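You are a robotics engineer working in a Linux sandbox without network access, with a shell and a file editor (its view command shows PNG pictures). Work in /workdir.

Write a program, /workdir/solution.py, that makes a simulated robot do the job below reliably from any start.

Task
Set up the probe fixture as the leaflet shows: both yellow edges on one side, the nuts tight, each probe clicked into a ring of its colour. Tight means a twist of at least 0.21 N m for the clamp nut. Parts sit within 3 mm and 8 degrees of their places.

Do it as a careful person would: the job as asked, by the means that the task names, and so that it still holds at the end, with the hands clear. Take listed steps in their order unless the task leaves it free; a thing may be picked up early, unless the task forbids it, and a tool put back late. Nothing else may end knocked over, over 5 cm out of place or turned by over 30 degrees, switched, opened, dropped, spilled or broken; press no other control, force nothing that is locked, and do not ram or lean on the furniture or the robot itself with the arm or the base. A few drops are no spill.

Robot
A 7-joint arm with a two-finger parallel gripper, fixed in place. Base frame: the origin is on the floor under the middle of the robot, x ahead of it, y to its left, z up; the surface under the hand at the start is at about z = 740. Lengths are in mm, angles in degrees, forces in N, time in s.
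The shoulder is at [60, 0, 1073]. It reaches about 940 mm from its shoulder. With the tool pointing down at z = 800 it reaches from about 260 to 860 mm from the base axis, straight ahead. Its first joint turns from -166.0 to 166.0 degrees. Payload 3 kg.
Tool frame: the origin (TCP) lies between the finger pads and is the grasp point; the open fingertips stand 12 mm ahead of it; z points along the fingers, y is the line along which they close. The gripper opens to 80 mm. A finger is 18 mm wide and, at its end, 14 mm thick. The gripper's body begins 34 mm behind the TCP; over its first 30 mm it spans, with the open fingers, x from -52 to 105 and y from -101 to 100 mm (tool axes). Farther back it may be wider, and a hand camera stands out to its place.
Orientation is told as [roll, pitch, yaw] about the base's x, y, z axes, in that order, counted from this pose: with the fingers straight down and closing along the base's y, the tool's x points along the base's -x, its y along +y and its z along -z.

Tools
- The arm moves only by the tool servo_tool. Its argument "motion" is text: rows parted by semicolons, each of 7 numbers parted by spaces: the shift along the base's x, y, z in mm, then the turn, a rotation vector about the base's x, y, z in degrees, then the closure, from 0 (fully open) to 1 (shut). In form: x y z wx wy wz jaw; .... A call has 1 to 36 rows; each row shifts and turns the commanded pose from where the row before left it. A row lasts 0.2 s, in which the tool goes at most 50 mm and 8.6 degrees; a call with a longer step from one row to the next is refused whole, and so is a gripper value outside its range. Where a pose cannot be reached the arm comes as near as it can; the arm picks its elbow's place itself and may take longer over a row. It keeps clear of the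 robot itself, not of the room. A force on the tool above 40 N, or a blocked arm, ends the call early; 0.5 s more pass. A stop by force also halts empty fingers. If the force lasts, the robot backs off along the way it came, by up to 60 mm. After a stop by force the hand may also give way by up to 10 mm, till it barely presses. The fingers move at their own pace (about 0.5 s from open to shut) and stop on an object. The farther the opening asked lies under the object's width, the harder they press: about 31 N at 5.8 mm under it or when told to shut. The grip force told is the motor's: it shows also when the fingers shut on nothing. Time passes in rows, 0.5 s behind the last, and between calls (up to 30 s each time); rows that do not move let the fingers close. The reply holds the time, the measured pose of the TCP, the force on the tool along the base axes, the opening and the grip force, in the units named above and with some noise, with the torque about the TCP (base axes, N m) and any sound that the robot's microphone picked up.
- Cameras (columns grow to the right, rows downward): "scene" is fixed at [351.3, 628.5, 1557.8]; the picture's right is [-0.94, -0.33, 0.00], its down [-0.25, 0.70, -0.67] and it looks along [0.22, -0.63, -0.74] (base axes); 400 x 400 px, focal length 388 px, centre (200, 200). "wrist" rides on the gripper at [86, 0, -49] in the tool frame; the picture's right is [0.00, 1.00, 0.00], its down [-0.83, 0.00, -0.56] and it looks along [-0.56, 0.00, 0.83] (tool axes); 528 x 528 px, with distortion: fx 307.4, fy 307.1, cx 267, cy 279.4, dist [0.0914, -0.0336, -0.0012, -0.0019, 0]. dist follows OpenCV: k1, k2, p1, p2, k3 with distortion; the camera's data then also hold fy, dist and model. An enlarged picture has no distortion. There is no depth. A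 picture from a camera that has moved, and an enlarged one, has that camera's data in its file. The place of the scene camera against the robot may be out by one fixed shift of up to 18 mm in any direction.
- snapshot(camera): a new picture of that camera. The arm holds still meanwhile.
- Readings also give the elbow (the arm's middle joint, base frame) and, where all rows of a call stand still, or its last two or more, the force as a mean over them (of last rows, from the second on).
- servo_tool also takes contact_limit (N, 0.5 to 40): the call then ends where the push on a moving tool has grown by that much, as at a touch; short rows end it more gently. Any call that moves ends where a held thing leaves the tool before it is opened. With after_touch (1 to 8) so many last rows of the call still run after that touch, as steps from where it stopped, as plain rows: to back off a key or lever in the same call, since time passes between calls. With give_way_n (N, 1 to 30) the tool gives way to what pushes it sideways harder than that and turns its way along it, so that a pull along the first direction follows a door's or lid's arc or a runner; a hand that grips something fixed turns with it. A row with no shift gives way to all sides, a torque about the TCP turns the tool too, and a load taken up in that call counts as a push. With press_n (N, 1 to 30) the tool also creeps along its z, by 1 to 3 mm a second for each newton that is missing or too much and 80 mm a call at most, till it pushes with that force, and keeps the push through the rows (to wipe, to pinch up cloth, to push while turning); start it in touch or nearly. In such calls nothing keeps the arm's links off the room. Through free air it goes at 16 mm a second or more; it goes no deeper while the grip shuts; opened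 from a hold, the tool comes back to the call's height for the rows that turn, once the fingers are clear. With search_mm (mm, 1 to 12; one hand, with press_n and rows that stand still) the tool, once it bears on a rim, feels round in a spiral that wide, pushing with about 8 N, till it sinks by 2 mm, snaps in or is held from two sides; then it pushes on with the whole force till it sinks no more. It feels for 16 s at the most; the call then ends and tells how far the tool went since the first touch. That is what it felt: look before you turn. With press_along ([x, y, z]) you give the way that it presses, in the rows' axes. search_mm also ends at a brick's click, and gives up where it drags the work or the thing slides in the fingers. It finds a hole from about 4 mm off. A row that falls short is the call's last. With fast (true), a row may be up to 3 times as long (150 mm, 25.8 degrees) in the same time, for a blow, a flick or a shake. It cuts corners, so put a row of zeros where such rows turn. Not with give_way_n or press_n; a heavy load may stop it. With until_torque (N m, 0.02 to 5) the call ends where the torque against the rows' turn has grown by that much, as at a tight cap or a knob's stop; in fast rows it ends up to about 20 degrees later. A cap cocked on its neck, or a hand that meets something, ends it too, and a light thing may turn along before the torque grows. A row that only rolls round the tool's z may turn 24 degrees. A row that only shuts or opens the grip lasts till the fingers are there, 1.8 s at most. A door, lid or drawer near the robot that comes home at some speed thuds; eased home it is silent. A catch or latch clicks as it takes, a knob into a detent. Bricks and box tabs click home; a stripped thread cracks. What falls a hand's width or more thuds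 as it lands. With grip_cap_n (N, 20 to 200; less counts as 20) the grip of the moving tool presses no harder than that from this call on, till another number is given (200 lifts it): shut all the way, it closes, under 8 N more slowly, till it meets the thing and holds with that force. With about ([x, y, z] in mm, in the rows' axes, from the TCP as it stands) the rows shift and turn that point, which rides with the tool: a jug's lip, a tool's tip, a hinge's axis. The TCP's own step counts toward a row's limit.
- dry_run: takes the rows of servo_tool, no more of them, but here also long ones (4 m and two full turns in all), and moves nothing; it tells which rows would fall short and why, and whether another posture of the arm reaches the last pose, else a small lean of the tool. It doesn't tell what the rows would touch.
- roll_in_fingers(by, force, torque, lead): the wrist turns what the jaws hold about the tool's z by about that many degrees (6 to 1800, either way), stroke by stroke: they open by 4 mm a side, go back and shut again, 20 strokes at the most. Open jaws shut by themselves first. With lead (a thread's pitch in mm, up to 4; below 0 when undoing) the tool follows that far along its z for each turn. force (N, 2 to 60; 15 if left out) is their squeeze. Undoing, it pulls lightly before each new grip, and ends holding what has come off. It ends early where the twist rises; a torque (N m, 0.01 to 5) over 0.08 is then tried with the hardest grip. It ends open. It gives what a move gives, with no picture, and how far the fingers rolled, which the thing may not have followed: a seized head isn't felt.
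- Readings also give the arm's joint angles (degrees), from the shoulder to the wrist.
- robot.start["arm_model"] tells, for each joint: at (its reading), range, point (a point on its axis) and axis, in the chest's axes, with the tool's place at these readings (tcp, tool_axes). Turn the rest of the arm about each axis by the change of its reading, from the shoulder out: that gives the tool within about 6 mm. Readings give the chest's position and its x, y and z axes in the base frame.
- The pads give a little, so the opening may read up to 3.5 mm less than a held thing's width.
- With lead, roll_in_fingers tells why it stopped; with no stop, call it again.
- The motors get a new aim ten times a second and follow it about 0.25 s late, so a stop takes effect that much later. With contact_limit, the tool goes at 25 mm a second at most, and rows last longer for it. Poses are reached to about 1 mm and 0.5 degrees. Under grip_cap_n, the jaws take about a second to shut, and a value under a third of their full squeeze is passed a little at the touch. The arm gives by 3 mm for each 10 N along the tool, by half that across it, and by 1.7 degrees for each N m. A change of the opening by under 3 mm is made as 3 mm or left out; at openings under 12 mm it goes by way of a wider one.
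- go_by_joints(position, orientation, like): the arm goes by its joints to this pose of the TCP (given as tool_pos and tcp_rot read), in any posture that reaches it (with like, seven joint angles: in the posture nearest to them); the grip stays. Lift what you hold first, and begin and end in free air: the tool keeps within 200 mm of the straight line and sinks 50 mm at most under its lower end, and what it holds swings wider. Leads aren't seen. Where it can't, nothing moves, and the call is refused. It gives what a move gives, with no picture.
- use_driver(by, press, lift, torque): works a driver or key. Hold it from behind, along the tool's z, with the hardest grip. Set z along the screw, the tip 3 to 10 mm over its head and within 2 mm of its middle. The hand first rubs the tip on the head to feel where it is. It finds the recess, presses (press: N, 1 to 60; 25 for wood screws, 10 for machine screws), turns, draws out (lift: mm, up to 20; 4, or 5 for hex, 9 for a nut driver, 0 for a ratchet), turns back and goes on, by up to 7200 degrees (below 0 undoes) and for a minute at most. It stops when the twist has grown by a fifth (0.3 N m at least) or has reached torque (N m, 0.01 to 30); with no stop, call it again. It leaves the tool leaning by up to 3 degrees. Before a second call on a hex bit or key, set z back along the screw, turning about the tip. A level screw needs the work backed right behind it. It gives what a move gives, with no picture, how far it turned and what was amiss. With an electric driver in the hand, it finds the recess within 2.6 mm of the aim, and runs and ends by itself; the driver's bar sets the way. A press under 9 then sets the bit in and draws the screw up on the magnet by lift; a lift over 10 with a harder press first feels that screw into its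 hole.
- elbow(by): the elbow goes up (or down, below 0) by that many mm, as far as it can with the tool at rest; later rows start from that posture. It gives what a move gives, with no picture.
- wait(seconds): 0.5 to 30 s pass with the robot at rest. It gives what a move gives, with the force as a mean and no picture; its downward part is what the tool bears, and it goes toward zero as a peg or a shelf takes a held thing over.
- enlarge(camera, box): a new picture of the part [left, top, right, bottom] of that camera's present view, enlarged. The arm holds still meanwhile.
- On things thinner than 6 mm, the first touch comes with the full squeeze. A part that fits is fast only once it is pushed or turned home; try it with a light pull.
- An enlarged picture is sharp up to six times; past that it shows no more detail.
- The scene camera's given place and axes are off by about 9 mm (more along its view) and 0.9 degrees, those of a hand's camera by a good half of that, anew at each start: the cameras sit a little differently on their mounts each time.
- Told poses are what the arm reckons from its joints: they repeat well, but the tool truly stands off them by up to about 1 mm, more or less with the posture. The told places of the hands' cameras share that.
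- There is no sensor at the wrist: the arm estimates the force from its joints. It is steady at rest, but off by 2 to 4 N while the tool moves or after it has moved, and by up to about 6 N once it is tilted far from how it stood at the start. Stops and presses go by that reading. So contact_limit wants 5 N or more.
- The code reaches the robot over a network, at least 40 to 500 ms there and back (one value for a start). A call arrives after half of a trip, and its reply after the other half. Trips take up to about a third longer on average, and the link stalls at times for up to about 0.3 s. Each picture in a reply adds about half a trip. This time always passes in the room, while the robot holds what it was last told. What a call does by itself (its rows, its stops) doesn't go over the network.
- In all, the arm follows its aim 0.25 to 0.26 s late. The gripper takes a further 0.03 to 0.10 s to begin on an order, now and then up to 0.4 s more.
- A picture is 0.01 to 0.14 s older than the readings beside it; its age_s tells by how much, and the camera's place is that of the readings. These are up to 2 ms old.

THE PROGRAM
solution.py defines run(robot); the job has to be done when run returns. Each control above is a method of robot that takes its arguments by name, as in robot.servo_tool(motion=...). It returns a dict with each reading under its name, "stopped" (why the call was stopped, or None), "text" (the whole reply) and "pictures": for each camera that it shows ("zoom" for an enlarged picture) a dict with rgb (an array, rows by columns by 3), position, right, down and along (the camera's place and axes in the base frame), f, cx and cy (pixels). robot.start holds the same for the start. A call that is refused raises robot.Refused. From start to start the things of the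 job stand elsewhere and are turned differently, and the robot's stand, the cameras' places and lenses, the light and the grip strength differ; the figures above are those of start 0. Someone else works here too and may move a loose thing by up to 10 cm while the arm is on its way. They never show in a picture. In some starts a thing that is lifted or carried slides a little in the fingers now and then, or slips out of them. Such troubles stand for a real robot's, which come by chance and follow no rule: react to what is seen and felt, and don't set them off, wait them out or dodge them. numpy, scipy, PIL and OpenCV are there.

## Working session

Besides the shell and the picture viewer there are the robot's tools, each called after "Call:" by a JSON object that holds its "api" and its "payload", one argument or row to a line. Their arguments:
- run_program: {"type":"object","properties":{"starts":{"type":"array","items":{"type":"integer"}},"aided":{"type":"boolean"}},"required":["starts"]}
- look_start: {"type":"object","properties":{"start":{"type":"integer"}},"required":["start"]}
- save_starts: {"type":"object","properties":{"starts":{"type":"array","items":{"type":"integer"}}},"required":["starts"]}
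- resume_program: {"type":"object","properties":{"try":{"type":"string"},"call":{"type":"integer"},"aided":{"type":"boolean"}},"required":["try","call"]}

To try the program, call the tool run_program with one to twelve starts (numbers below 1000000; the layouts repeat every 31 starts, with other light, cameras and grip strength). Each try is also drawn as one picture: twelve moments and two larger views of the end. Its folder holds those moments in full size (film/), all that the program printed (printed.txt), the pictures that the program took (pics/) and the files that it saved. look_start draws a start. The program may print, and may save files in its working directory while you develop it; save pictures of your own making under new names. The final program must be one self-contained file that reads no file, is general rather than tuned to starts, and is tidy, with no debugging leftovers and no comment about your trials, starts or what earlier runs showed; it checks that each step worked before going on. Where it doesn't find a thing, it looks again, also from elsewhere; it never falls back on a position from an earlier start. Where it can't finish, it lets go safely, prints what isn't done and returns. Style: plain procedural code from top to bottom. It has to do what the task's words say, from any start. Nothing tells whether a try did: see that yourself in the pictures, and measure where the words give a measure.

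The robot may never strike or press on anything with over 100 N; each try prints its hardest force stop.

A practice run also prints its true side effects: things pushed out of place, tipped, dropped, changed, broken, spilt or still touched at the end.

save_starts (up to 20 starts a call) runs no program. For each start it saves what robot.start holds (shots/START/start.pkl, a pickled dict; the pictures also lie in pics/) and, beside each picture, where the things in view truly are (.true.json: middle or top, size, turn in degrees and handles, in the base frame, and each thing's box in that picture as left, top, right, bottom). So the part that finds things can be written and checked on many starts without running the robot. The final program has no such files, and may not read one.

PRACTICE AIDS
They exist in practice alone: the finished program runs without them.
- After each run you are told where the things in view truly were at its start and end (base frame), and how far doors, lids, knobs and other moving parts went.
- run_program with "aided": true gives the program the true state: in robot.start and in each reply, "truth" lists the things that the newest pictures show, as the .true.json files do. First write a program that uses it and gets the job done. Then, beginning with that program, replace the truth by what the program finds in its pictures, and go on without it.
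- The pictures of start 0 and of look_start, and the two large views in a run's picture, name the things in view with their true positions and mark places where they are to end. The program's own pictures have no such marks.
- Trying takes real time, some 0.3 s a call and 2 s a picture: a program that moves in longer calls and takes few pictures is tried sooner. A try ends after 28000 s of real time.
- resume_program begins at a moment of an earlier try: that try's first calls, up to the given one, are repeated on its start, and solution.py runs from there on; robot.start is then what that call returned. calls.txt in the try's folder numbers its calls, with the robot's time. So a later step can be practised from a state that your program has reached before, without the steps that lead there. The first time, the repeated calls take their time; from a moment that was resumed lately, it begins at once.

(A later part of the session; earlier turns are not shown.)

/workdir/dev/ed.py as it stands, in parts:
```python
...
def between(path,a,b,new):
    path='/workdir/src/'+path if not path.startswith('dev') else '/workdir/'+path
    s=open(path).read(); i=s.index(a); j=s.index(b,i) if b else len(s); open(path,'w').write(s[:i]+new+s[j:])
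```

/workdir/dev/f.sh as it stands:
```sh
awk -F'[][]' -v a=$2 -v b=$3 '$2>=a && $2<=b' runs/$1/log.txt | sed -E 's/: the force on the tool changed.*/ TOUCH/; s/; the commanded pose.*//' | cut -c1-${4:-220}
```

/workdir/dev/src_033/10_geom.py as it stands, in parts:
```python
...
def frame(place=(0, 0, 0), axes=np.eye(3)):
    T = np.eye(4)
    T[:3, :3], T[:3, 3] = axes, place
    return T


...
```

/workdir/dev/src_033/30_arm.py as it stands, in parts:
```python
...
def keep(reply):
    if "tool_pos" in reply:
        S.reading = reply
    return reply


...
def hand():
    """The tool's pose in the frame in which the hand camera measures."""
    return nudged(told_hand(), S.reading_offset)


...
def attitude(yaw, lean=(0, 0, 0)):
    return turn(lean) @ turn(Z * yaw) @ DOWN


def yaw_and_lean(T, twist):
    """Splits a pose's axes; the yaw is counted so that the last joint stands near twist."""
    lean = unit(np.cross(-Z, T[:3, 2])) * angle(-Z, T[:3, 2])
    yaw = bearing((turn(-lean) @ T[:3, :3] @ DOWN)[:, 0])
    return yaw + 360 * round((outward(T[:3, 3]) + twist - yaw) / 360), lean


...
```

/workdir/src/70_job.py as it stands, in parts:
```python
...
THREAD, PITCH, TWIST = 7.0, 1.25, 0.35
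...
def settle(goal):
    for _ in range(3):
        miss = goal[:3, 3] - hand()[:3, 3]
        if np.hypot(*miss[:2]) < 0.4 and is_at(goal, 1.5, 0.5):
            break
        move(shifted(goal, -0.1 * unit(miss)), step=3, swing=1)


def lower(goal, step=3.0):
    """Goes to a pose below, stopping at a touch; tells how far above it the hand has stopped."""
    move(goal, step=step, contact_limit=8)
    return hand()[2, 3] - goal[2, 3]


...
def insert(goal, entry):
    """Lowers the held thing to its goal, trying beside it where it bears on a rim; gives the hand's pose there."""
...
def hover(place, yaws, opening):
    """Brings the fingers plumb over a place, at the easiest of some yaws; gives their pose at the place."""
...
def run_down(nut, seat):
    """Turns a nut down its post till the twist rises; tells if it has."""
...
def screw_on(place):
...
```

Call:
{"api": "resume_program", "payload": {
  "try": "034_start6",
  "call": 257,
  "aided": true
}}

```text
start 6: the program ran to its end; ended at 718 s after 90 calls; force stops 0; side effects: none; picture: runs/041_start6/film.png
truly, at the start (base frame, mm): nest jaw middle [568.0, 290.0, 758.0], turned -60.0 degrees; spacer tube middle [665.0, 320.0, 783.0], turned 90.0 degrees; nest jaw middle [511.0, 200.0, 756.0], turned 176.0 degrees; spacer tube middle [672.0, 234.0, 783.0], turned 126.0 degrees; master unit middle [670.0, 130.0, 777.0], turned -104.0 degrees; probe plate middle [755.0, 235.0, 765.0], turned -90.0 degrees; clamp nut middle [800.0, -243.0, 748.0], turned 92.0 degrees; clamp nut middle [689.0, -325.0, 756.0], turned 64.0 degrees; brown probe middle [565.0, -406.0, 754.0], turned 102.0 degrees; black probe middle [621.0, -316.0, 754.0], turned 17.0 degrees; grey probe middle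 [602.0, -425.0, 754.0], turned 127.0 degrees; brown probe middle [617.0, -353.0, 754.0], turned 119.0 degrees; black probe middle [695.0, -461.0, 754.0], turned 48.0 degrees; grey probe middle [676.0, -419.0, 754.0], turned 5.0 degrees; red probe middle [609.0, -475.0, 754.0], turned 55.0 degrees; blue probe middle [555.0, -477.0, 754.0], turned 78.0 degrees
truly, at the end (base frame, mm): nest jaw middle [620.0, -122.0, 764.0], turned -90.0 degrees; spacer tube middle [620.0, -160.0, 789.0], turned 173.0 degrees; nest jaw middle [620.0, -26.0, 764.0], turned 90.0 degrees; spacer tube middle [620.0, 12.0, 789.0], turned -68.0 degrees; master unit middle [620.0, -74.0, 783.0], turned -90.0 degrees; probe plate middle [620.0, -75.0, 829.0], turned -90.0 degrees; clamp nut middle [800.0, -243.0, 748.0], turned 92.0 degrees; clamp nut middle [620.0, 12.0, 842.0], turned -175.0 degrees; brown probe middle [565.0, -406.0, 754.0], turned 102.0 degrees; black probe middle [621.0, -316.0, 754.0], turned 17.0 degrees; grey probe middle [602.0, -425.0, 754.0], turned 127.0 degrees; brown probe middle [617.0, -353.0, 754.0], turned 119.0 degrees; black probe middle [695.0, -461.0, 754.0], turned 48.0 degrees; grey probe middle [676.0, -419.0, 754.0], turned 5.0 degrees; red probe middle [609.0, -475.0, 754.0], turned 55.0 degrees; blue probe middle [555.0, -477.0, 754.0], turned 78.0 degrees
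[5.2, 21.9, -3.9, 124.9, 2.7, 33.5, 10.3] [620.1, 12.1, 852.1]
jaw 0.47 step 3 torque 0.007 +- 0.078 lag -0.14 rest [-0.02 -0.02 -0.02 -0.02 -0.02 -0.03 -0.03 -0.04 -0.03 -0.03] grip 0.0 42.5
jaw 1 step 3 torque 0.166 +- 0.152 lag 0.36 rest [-0.18 -0.16 -0.16 -0.1  -0.15 -0.12 -0.14 -0.15 -0.1  -0.18] grip 26.0 25.8
jaw 0.47 step 3 torque -0.034 +- 0.067 lag 0.19 rest [ 0.    0.   -0.01  0.   -0.01  0.    0.    0.    0.    0.  ] grip 0.1 42.8
```

```bash
cd /workdir && echo "5 10 15 " > dev/torques.txt && cat > solution.py <<'E'
def run(robot):
    v=open('/workdir/dev/torques.txt').read().split(); open('/workdir/dev/torques.txt','w').write(' '.join(v[1:]))
    for k in range(2):
        r=robot.roll_in_fingers(by=500, force=float(v[0]), lead=1.25)
        print('FORCE',v[0], r['text'].split('\n')[-3:], r['ft_torque'], r['tool_pos'])
E
```

```text
(no output)
```

Call:
{"api": "resume_program", "payload": {
  "try": "034_start6",
  "call": 256,
  "aided": true
}}

```text
start 6: the program ran to its end; ended at 651 s after 2 calls; force stops 0; side effects: none; picture: runs/042_start6/film.png
truly, at the start (base frame, mm): nest jaw middle [568.0, 290.0, 758.0], turned -60.0 degrees; spacer tube middle [665.0, 320.0, 783.0], turned 90.0 degrees; nest jaw middle [511.0, 200.0, 756.0], turned 176.0 degrees; spacer tube middle [672.0, 234.0, 783.0], turned 126.0 degrees; master unit middle [670.0, 130.0, 777.0], turned -104.0 degrees; probe plate middle [755.0, 235.0, 765.0], turned -90.0 degrees; clamp nut middle [800.0, -243.0, 748.0], turned 92.0 degrees; clamp nut middle [689.0, -325.0, 756.0], turned 64.0 degrees; brown probe middle [565.0, -406.0, 754.0], turned 102.0 degrees; black probe middle [621.0, -316.0, 754.0], turned 17.0 degrees; grey probe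 middle [602.0, -425.0, 754.0], turned 127.0 degrees; brown probe middle [617.0, -353.0, 754.0], turned 119.0 degrees; black probe middle [695.0, -461.0, 754.0], turned 48.0 degrees; grey probe middle [676.0, -419.0, 754.0], turned 5.0 degrees; red probe middle [609.0, -475.0, 754.0], turned 55.0 degrees; blue probe middle [555.0, -477.0, 754.0], turned 78.0 degrees
truly, at the end (base frame, mm): nest jaw middle [620.0, -122.0, 764.0], turned -90.0 degrees; spacer tube middle [620.0, -160.0, 789.0], turned 174.0 degrees; nest jaw middle [620.0, -27.0, 764.0], turned 90.0 degrees; spacer tube middle [619.0, 11.0, 789.0], turned -68.0 degrees; master unit middle [619.0, -75.0, 783.0], turned -90.0 degrees; probe plate middle [620.0, -75.0, 829.0], turned -90.0 degrees; clamp nut middle [800.0, -243.0, 748.0], turned 92.0 degrees; clamp nut middle [619.0, 11.0, 842.0], turned -175.0 degrees; brown probe middle [565.0, -406.0, 754.0], turned 102.0 degrees; black probe middle [621.0, -316.0, 754.0], turned 17.0 degrees; grey probe middle [602.0, -425.0, 754.0], turned 127.0 degrees; brown probe middle [617.0, -353.0, 754.0], turned 119.0 degrees; black probe middle [695.0, -461.0, 754.0], turned 48.0 degrees; grey probe middle [676.0, -419.0, 754.0], turned 5.0 degrees; red probe middle [609.0, -475.0, 754.0], turned 55.0 degrees; blue probe middle [555.0, -477.0, 754.0], turned 78.0 degrees
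FORCE 5 ['fingers rolled: 423.0', 'strokes: 6', 'stopped: it turns too hard, or the strokes slip, at about 0.45 N m'] [-0.22, 0.06, -0.06] [620.1, 11.3, 851.6]
FORCE 5 ['fingers rolled: 15.0', 'strokes: 4', 'stopped: it turns too hard, or the strokes slip, at about 0.62 N m'] [0.01, 0.0, -0.1] [620.1, 11.7, 851.4]
```

Call:
{"api": "resume_program", "payload": {
  "try": "034_start6",
  "call": 256,
  "aided": true
}}

```text
start 6: the program ran to its end; ended at 652 s after 2 calls; force stops 0; side effects: none; picture: runs/043_start6/film.png
truly, at the start (base frame, mm): nest jaw middle [568.0, 290.0, 758.0], turned -60.0 degrees; spacer tube middle [665.0, 320.0, 783.0], turned 90.0 degrees; nest jaw middle [511.0, 200.0, 756.0], turned 176.0 degrees; spacer tube middle [672.0, 234.0, 783.0], turned 126.0 degrees; master unit middle [670.0, 130.0, 777.0], turned -104.0 degrees; probe plate middle [755.0, 235.0, 765.0], turned -90.0 degrees; clamp nut middle [800.0, -243.0, 748.0], turned 92.0 degrees; clamp nut middle [689.0, -325.0, 756.0], turned 64.0 degrees; brown probe middle [565.0, -406.0, 754.0], turned 102.0 degrees; black probe middle [621.0, -316.0, 754.0], turned 17.0 degrees; grey probe middle [602.0, -425.0, 754.0], turned 127.0 degrees; brown probe middle [617.0, -353.0, 754.0], turned 119.0 degrees; black probe middle [695.0, -461.0, 754.0], turned 48.0 degrees; grey probe middle [676.0, -419.0, 754.0], turned 5.0 degrees; red probe middle [609.0, -475.0, 754.0], turned 55.0 degrees; blue probe middle [555.0, -477.0, 754.0], turned 78.0 degrees
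truly, at the end (base frame, mm): nest jaw middle [620.0, -122.0, 764.0], turned -90.0 degrees; spacer tube middle [620.0, -160.0, 789.0], turned 173.0 degrees; nest jaw middle [620.0, -27.0, 764.0], turned 90.0 degrees; spacer tube middle [620.0, 11.0, 789.0], turned -68.0 degrees; master unit middle [620.0, -75.0, 783.0], turned -90.0 degrees; probe plate middle [620.0, -75.0, 829.0], turned -90.0 degrees; clamp nut middle [800.0, -243.0, 748.0], turned 92.0 degrees; clamp nut middle [620.0, 11.0, 842.0], turned -175.0 degrees; brown probe middle [565.0, -406.0, 754.0], turned 102.0 degrees; black probe middle [621.0, -316.0, 754.0], turned 17.0 degrees; grey probe middle [602.0, -425.0, 754.0], turned 127.0 degrees; brown probe middle [617.0, -353.0, 754.0], turned 119.0 degrees; black probe middle [695.0, -461.0, 754.0], turned 48.0 degrees; grey probe middle [676.0, -419.0, 754.0], turned 5.0 degrees; red probe middle [609.0, -475.0, 754.0], turned 55.0 degrees; blue probe middle [555.0, -477.0, 754.0], turned 78.0 degrees
FORCE 10 ['fingers rolled: 423.0', 'strokes: 6', 'stopped: it turns too hard, or the strokes slip, at about 0.52 N m'] [0.19, -0.04, 0.03] [620.4, 11.8, 851.5]
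FORCE 10 ['fingers rolled: 16.0', 'strokes: 4', 'stopped: it turns too hard, or the strokes slip, at about 0.55 N m'] [0.0, -0.2, -0.08] [620.7, 11.7, 851.4]
```

```bash
cd /workdir && for d in runs/0{26,27,31,32,33,34}_start*; do echo -n "$(basename $d):$(grep ' picked w' $d/log.txt | awk '{print $NF}' | sort -n | tail -1) "; done; echo; for d in runs/03[1-4]_start*; do echo "$(basename $d) $(grep ' picked w' $d/log.txt | awk '{print $NF}' | sort -n | tail -1): $(grep roll_in $d/log.txt | sed -E 's/^\[([0-9]+)\].*rolled: ([0-9.]+) \| strokes: ([0-9]+)(.*)/\1=\2\4/; s/ \| stopped.*/!/' | tr '\n' ' ')"; done
```

```text
026_start0:31.5 026_start12:27.4 026_start2:29.6 026_start22:29.6 026_start23:26.8 026_start5:27.7 027_start10:32.5 027_start12:27.5 027_start14:44.7 027_start16:23.4 027_start17:35.8 027_start18:42.7 027_start5:27.6 027_start8:44.8 031_start1:28.2 031_start10:32.5 031_start124:29.5 031_start16:23.7 031_start24:38.5 031_start27:39.5 031_start30:24.7 031_start8:44.9 032_start1:28.5 032_start11:31.5 032_start16:23.6 032_start24:38.5 032_start7:35.5 032_start9:36.5 033_start13:22.4 033_start15:30.5 033_start20:43.5 033_start24:38.6 033_start26:45.6 033_start9:36.7 034_start25:41.9 034_start27:39.4 034_start28:44.6 034_start29:43.5 034_start6:26.6 034_start8:44.5 
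031_start1 28.2: 2906=900.0 2908=900.0 2912=723.0! 2955=900.0 2959=900.0 2963=378.0! 
031_start10 32.5: 253=900.0 257=900.0 259=385.0! 316=900.0 320=900.0 324=387.0! 
031_start124 29.5: 274=900.0 278=900.0 280=481.0! 352=900.0 354=900.0 356=470.0! 
031_start16 23.7: 325=900.0 327=900.0 329=399.0! 386=900.0 390=900.0 392=445.0! 
031_start24 38.5: 268=900.0 272=900.0 274=389.0! 309=900.0 311=900.0 314=471.0! 
031_start27 39.5: 249=900.0 253=900.0 257=356.0! 293=900.0 296=900.0 298=469.0! 
031_start30 24.7: 253=900.0 255=900.0 259=376.0! 317=900.0 319=900.0 323=380.0! 
031_start8 44.9: 272=900.0 276=900.0 280=406.0! 320=900.0 322=900.0 325=383.0! 
032_start1 28.5: 327=900.0 331=900.0 333=455.0! 369=900.0 371=900.0 373=409.0! 
032_start11 31.5: 273=900.0 275=900.0 277=378.0! 312=900.0 314=900.0 316=398.0! 
032_start16 23.6: 341=900.0 345=900.0 347=699.0 349=312.0 353=254.0! 411=900.0 413=900.0 417=383.0! 
032_start24 38.5: 317=900.0 321=900.0 323=489.0! 364=900.0 368=900.0 370=379.0! 
032_start7 35.5: 259=900.0 263=900.0 266=635.0! 299=900.0 302=900.0 304=900.0 306=900.0 308=68.0! 
032_start9 36.5: 257=900.0 261=900.0 264=900.0 268=255.0! 
033_start13 22.4: 258=900.0 261=900.0 265=346.0! 340=900.0 342=900.0 346=427.0! 
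033_start15 30.5: 303=900.0 306=900.0 308=396.0! 345=900.0 349=900.0 353=507.0! 
033_start20 43.5: 277=900.0 279=900.0 281=462.0! 338=900.0 340=900.0 342=900.0 346=359.0! 
033_start24 38.6: 318=900.0 320=900.0 324=697.0! 357=900.0 359=900.0 362=359.0! 
033_start26 45.6: 263=900.0 267=900.0 269=379.0! 326=900.0 330=900.0 334=418.0! 
033_start9 36.7: 348=900.0 352=900.0 355=506.0! 393=900.0 395=900.0 397=474.0! 
034_start25 41.9: 315=900.0 319=900.0 323=385.0! 382=900.0 384=900.0 386=405.0! 
034_start27 39.4: 249=900.0 253=900.0 257=356.0! 293=900.0 295=900.0 299=366.0! 
034_start28 44.6: 289=900.0 293=900.0 295=389.0! 450=900.0 454=900.0 456=385.0! 
034_start29 43.5: 337=900.0 339=900.0 343=369.0! 396=900.0 398=900.0 402=611.0 404=2.0! 
034_start6 26.6: 251=900.0 255=900.0 257=484.0! 295=900.0 299=900.0 303=397.0! 
034_start8 44.5: 257=900.0 259=900.0 261=395.0! 294=900.0 296=900.0 298=386.0! 
```

```bash
cd /workdir && bash dev/f.sh 032_start16 339 354 250 | grep -v settle; bash dev/f.sh 034_start29 394 405 250| grep -v settle;  bash dev/f.sh 032_start7 296 309 250| grep -v settle; cat > solution.py <<'E'
def run(robot):
    for k in range(2):
        r=robot.roll_in_fingers(by=60, force=15, lead=1.25)
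        print(r['text'].split('\n')[-4:], r['ft_torque'], r['tool_pos'])
E
```

```text
[340]    servo_tool {'contact_limit': 8} z 852.0 F [-0.7, 2.7, -0.8] w 42.2 
[341]    roll_in_fingers {'by': 900, 'force': 15, 'torque': 0.35, 'lead': 1.25} z 848.2 F [-0.1, 0.6, 0.0] w 42.6 mean force: [-0.1, 0.53, -0.05] | fingers rolled: 900.0 | strokes: 7
[345]    roll_in_fingers {'by': 900, 'force': 15, 'torque': 0.35, 'lead': 1.25} z 849.6 F [1.2, 0.9, 0.4] w 42.6 mean force: [1.13, 0.92, 0.45] | fingers rolled: 900.0 | strokes: 7
[347]    roll_in_fingers {'by': 900, 'force': 15, 'torque': 0.35, 'lead': 1.25} z 852.3 F [0.2, 0.4, -1.9] w 42.6 mean force: [0.12, 0.64, -1.72] | fingers rolled: 699.0 | strokes: 7
[349]    roll_in_fingers {'by': 900, 'force': 15, 'torque': 0.35, 'lead': 1.25} z 855.0 F [1.5, 1.7, -0.6] w 42.6 mean force: [1.52, 1.73, -0.52] | fingers rolled: 312.0 | strokes: 10
[353]    roll_in_fingers {'by': 900, 'force': 15, 'torque': 0.35, 'lead': 1.25} z 852.7 F [1.2, 2.2, 0.3] w 41.3 mean force: [1.11, 2.18, 0.26] | fingers rolled: 254.0 | strokes: 4 | stopped: the twist at the wrist rose to the torque asked for
[395]    servo_tool {'contact_limit': 8} z 850.7 F [-1.1, 1.1, -0.3] w 41.6 
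[396]    roll_in_fingers {'by': 900, 'force': 15, 'torque': 0.35, 'lead': 1.25} z 847.2 F [0.0, 1.6, -0.7] w 40.6 mean force: [-0.11, 1.98, -0.85] | fingers rolled: 900.0 | strokes: 6
[398]    roll_in_fingers {'by': 900, 'force': 15, 'torque': 0.35, 'lead': 1.25} z 848.8 F [-0.7, 1.8, -0.8] w 40.6 mean force: [-0.51, 1.97, -1.24] | fingers rolled: 900.0 | strokes: 6
[402]    roll_in_fingers {'by': 900, 'force': 15, 'torque': 0.35, 'lead': 1.25} z 852.5 F [1.3, 3.4, 0.4] w 40.6 mean force: [0.49, 2.84, 0.48] | fingers rolled: 611.0 | strokes: 7
[404]    roll_in_fingers {'by': 900, 'force': 15, 'torque': 0.35, 'lead': 1.25} z 851.8 F [0.8, 2.9, 0.1] w 39.9 mean force: [0.61, 2.82, 0.24] | fingers rolled: 2.0 | strokes: 2 | stopped: the twist at the wrist rose to the torque asked for
[298]    servo_tool {'contact_limit': 8} z 852.6 F [0.6, 0.1, 3.1] w 42.0 
[299]    roll_in_fingers {'by': 900, 'force': 15, 'torque': 0.35, 'lead': 1.25} z 847.4 F [0.2, -0.2, 1.9] w 42.3 mean force: [0.13, -0.06, 1.9] | fingers rolled: 900.0 | strokes: 7
[302]    roll_in_fingers {'by': 900, 'force': 15, 'torque': 0.35, 'lead': 1.25} z 847.7 F [1.5, -0.5, 2.2] w 41.6 mean force: [1.53, -0.58, 2.23] | fingers rolled: 900.0 | strokes: 7
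[304]    roll_in_fingers {'by': 900, 'force': 15, 'torque': 0.35, 'lead': 1.25} z 853.5 F [-0.2, -1.3, 1.6] w 39.9 mean force: [0.37, -1.1, 1.58] | fingers rolled: 900.0 | strokes: 7
[306]    roll_in_fingers {'by': 900, 'force': 15, 'torque': 0.35, 'lead': 1.25} z 855.1 F [0.6, -1.3, 1.3] w 42.3 mean force: [0.49, -1.26, 1.23] | fingers rolled: 900.0 | strokes: 7
[308]    roll_in_fingers {'by': 900, 'force': 15, 'torque': 0.35, 'lead': 1.25} z 853.0 F [0.1, -2.3, 1.4] w 41.3 mean force: [0.4, -1.93, 1.18] | fingers rolled: 68.0 | strokes: 3 | stopped: the twist at the wrist rose to the torque asked for
```

Call:
{"api": "resume_program", "payload": {
  "try": "034_start8",
  "call": 261,
  "aided": true
}}

```text
start 8: the program ran to its end; ended at 674 s after 2 calls; force stops 0; side effects: none; picture: runs/044_start8/film.png
truly, at the start (base frame, mm): nest jaw middle [491.0, 258.0, 750.0], turned -172.0 degrees; spacer tube middle [523.0, 395.0, 783.0], turned -135.0 degrees; nest jaw middle [591.0, 318.0, 758.0], turned -1.0 degrees; spacer tube middle [671.0, 329.0, 783.0], turned -134.0 degrees; master unit middle [624.0, 175.0, 777.0], turned 100.0 degrees; probe plate middle [755.0, 285.0, 765.0], turned -90.0 degrees; clamp nut middle [790.0, -322.0, 756.0], turned 128.0 degrees; clamp nut middle [675.0, -250.0, 756.0], turned 54.0 degrees; brown probe middle [582.0, -290.0, 754.0], turned 11.0 degrees; black probe middle [497.0, -219.0, 746.0], turned -135.0 degrees; grey probe middle [611.0, -311.0, 754.0], turned 77.0 degrees; brown probe middle [549.0, -378.0, 754.0], turned -8.0 degrees; black probe middle [676.0, -355.0, 754.0], turned -11.0 degrees; grey probe middle [553.0, -413.0, 754.0], turned -43.0 degrees; red probe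 middle [660.0, -405.0, 754.0], turned 77.0 degrees; blue probe middle [666.0, -292.0, 754.0], turned 45.0 degrees
truly, at the end (base frame, mm): nest jaw middle [620.0, -73.0, 764.0], turned -90.0 degrees; nest jaw middle [619.0, 23.0, 764.0], turned 90.0 degrees; spacer tube middle [619.0, 61.0, 789.0], turned -179.0 degrees; master unit middle [620.0, -24.0, 783.0], turned -90.0 degrees; probe plate middle [619.0, -24.0, 829.0], turned -90.0 degrees; clamp nut middle [619.0, 62.0, 842.0], turned -147.0 degrees; clamp nut middle [675.0, -250.0, 756.0], turned 54.0 degrees; brown probe middle [582.0, -290.0, 754.0], turned 11.0 degrees; black probe middle [497.0, -219.0, 746.0], turned -135.0 degrees; grey probe middle [611.0, -311.0, 754.0], turned 77.0 degrees; brown probe middle [549.0, -378.0, 754.0], turned -8.0 degrees; black probe middle [676.0, -355.0, 754.0], turned -11.0 degrees; grey probe middle [553.0, -413.0, 754.0], turned -43.0 degrees; red probe middle [660.0, -405.0, 754.0], turned 77.0 degrees; blue probe middle [666.0, -292.0, 754.0], turned 45.0 degrees; fixture base middle [619.0, -24.0, 794.0], turned -90.0 degrees
['chest axes: [[1.0, 0.0, 0.0], [0.0, 1.0, 0.0], [0.0, 0.0, 1.0]]', 'fingers rolled: 26.0', 'strokes: 4', 'stopped: it turns too hard, or the strokes slip, at about 0.64 N m'] [-0.09, -0.08, 0.19] [619.4, 61.4, 851.0]
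['chest axes: [[1.0, 0.0, 0.0], [0.0, 1.0, 0.0], [0.0, 0.0, 1.0]]', 'fingers rolled: 20.0', 'strokes: 4', 'stopped: it turns too hard, or the strokes slip, at about 0.98 N m'] [0.1, -0.09, 0.05] [619.2, 60.9, 851.1]
```

```bash
cd /workdir && python - <<'E'
import sys; sys.path.insert(0,'dev'); from ed import *
between('70_job.py','def run_down(','def screw_on(','''def run_down(nut, seat):
    """Turns a nut down its post till the twist has been felt to rise twice; tells if it has."""
    place, stops = np.array([*nut.pose[:2, 3], seat[2, 3] + 18.5]), []
    if lower(hover(place, range(0, 360, 30), 42)) > 3:
        return False
    for _ in range(9):
        settle(frame(place, attitude(yaw_and_lean(hand(), 0)[0])))
        reply = keep(S.robot.roll_in_fingers(by=900, force=15, torque=TWIST, lead=PITCH))
        S.opening = reply["gripper_width"]
        stops += ["twist" in reply["stopped"]] if reply["stopped"] else []
        if len(stops) == 2 or not all(stops):
            return all(stops)
    return False


''')
E
python dev/build.py dev/log.py; rm -rf runs/02[0-5]_*
```

```text
2044 lines
```

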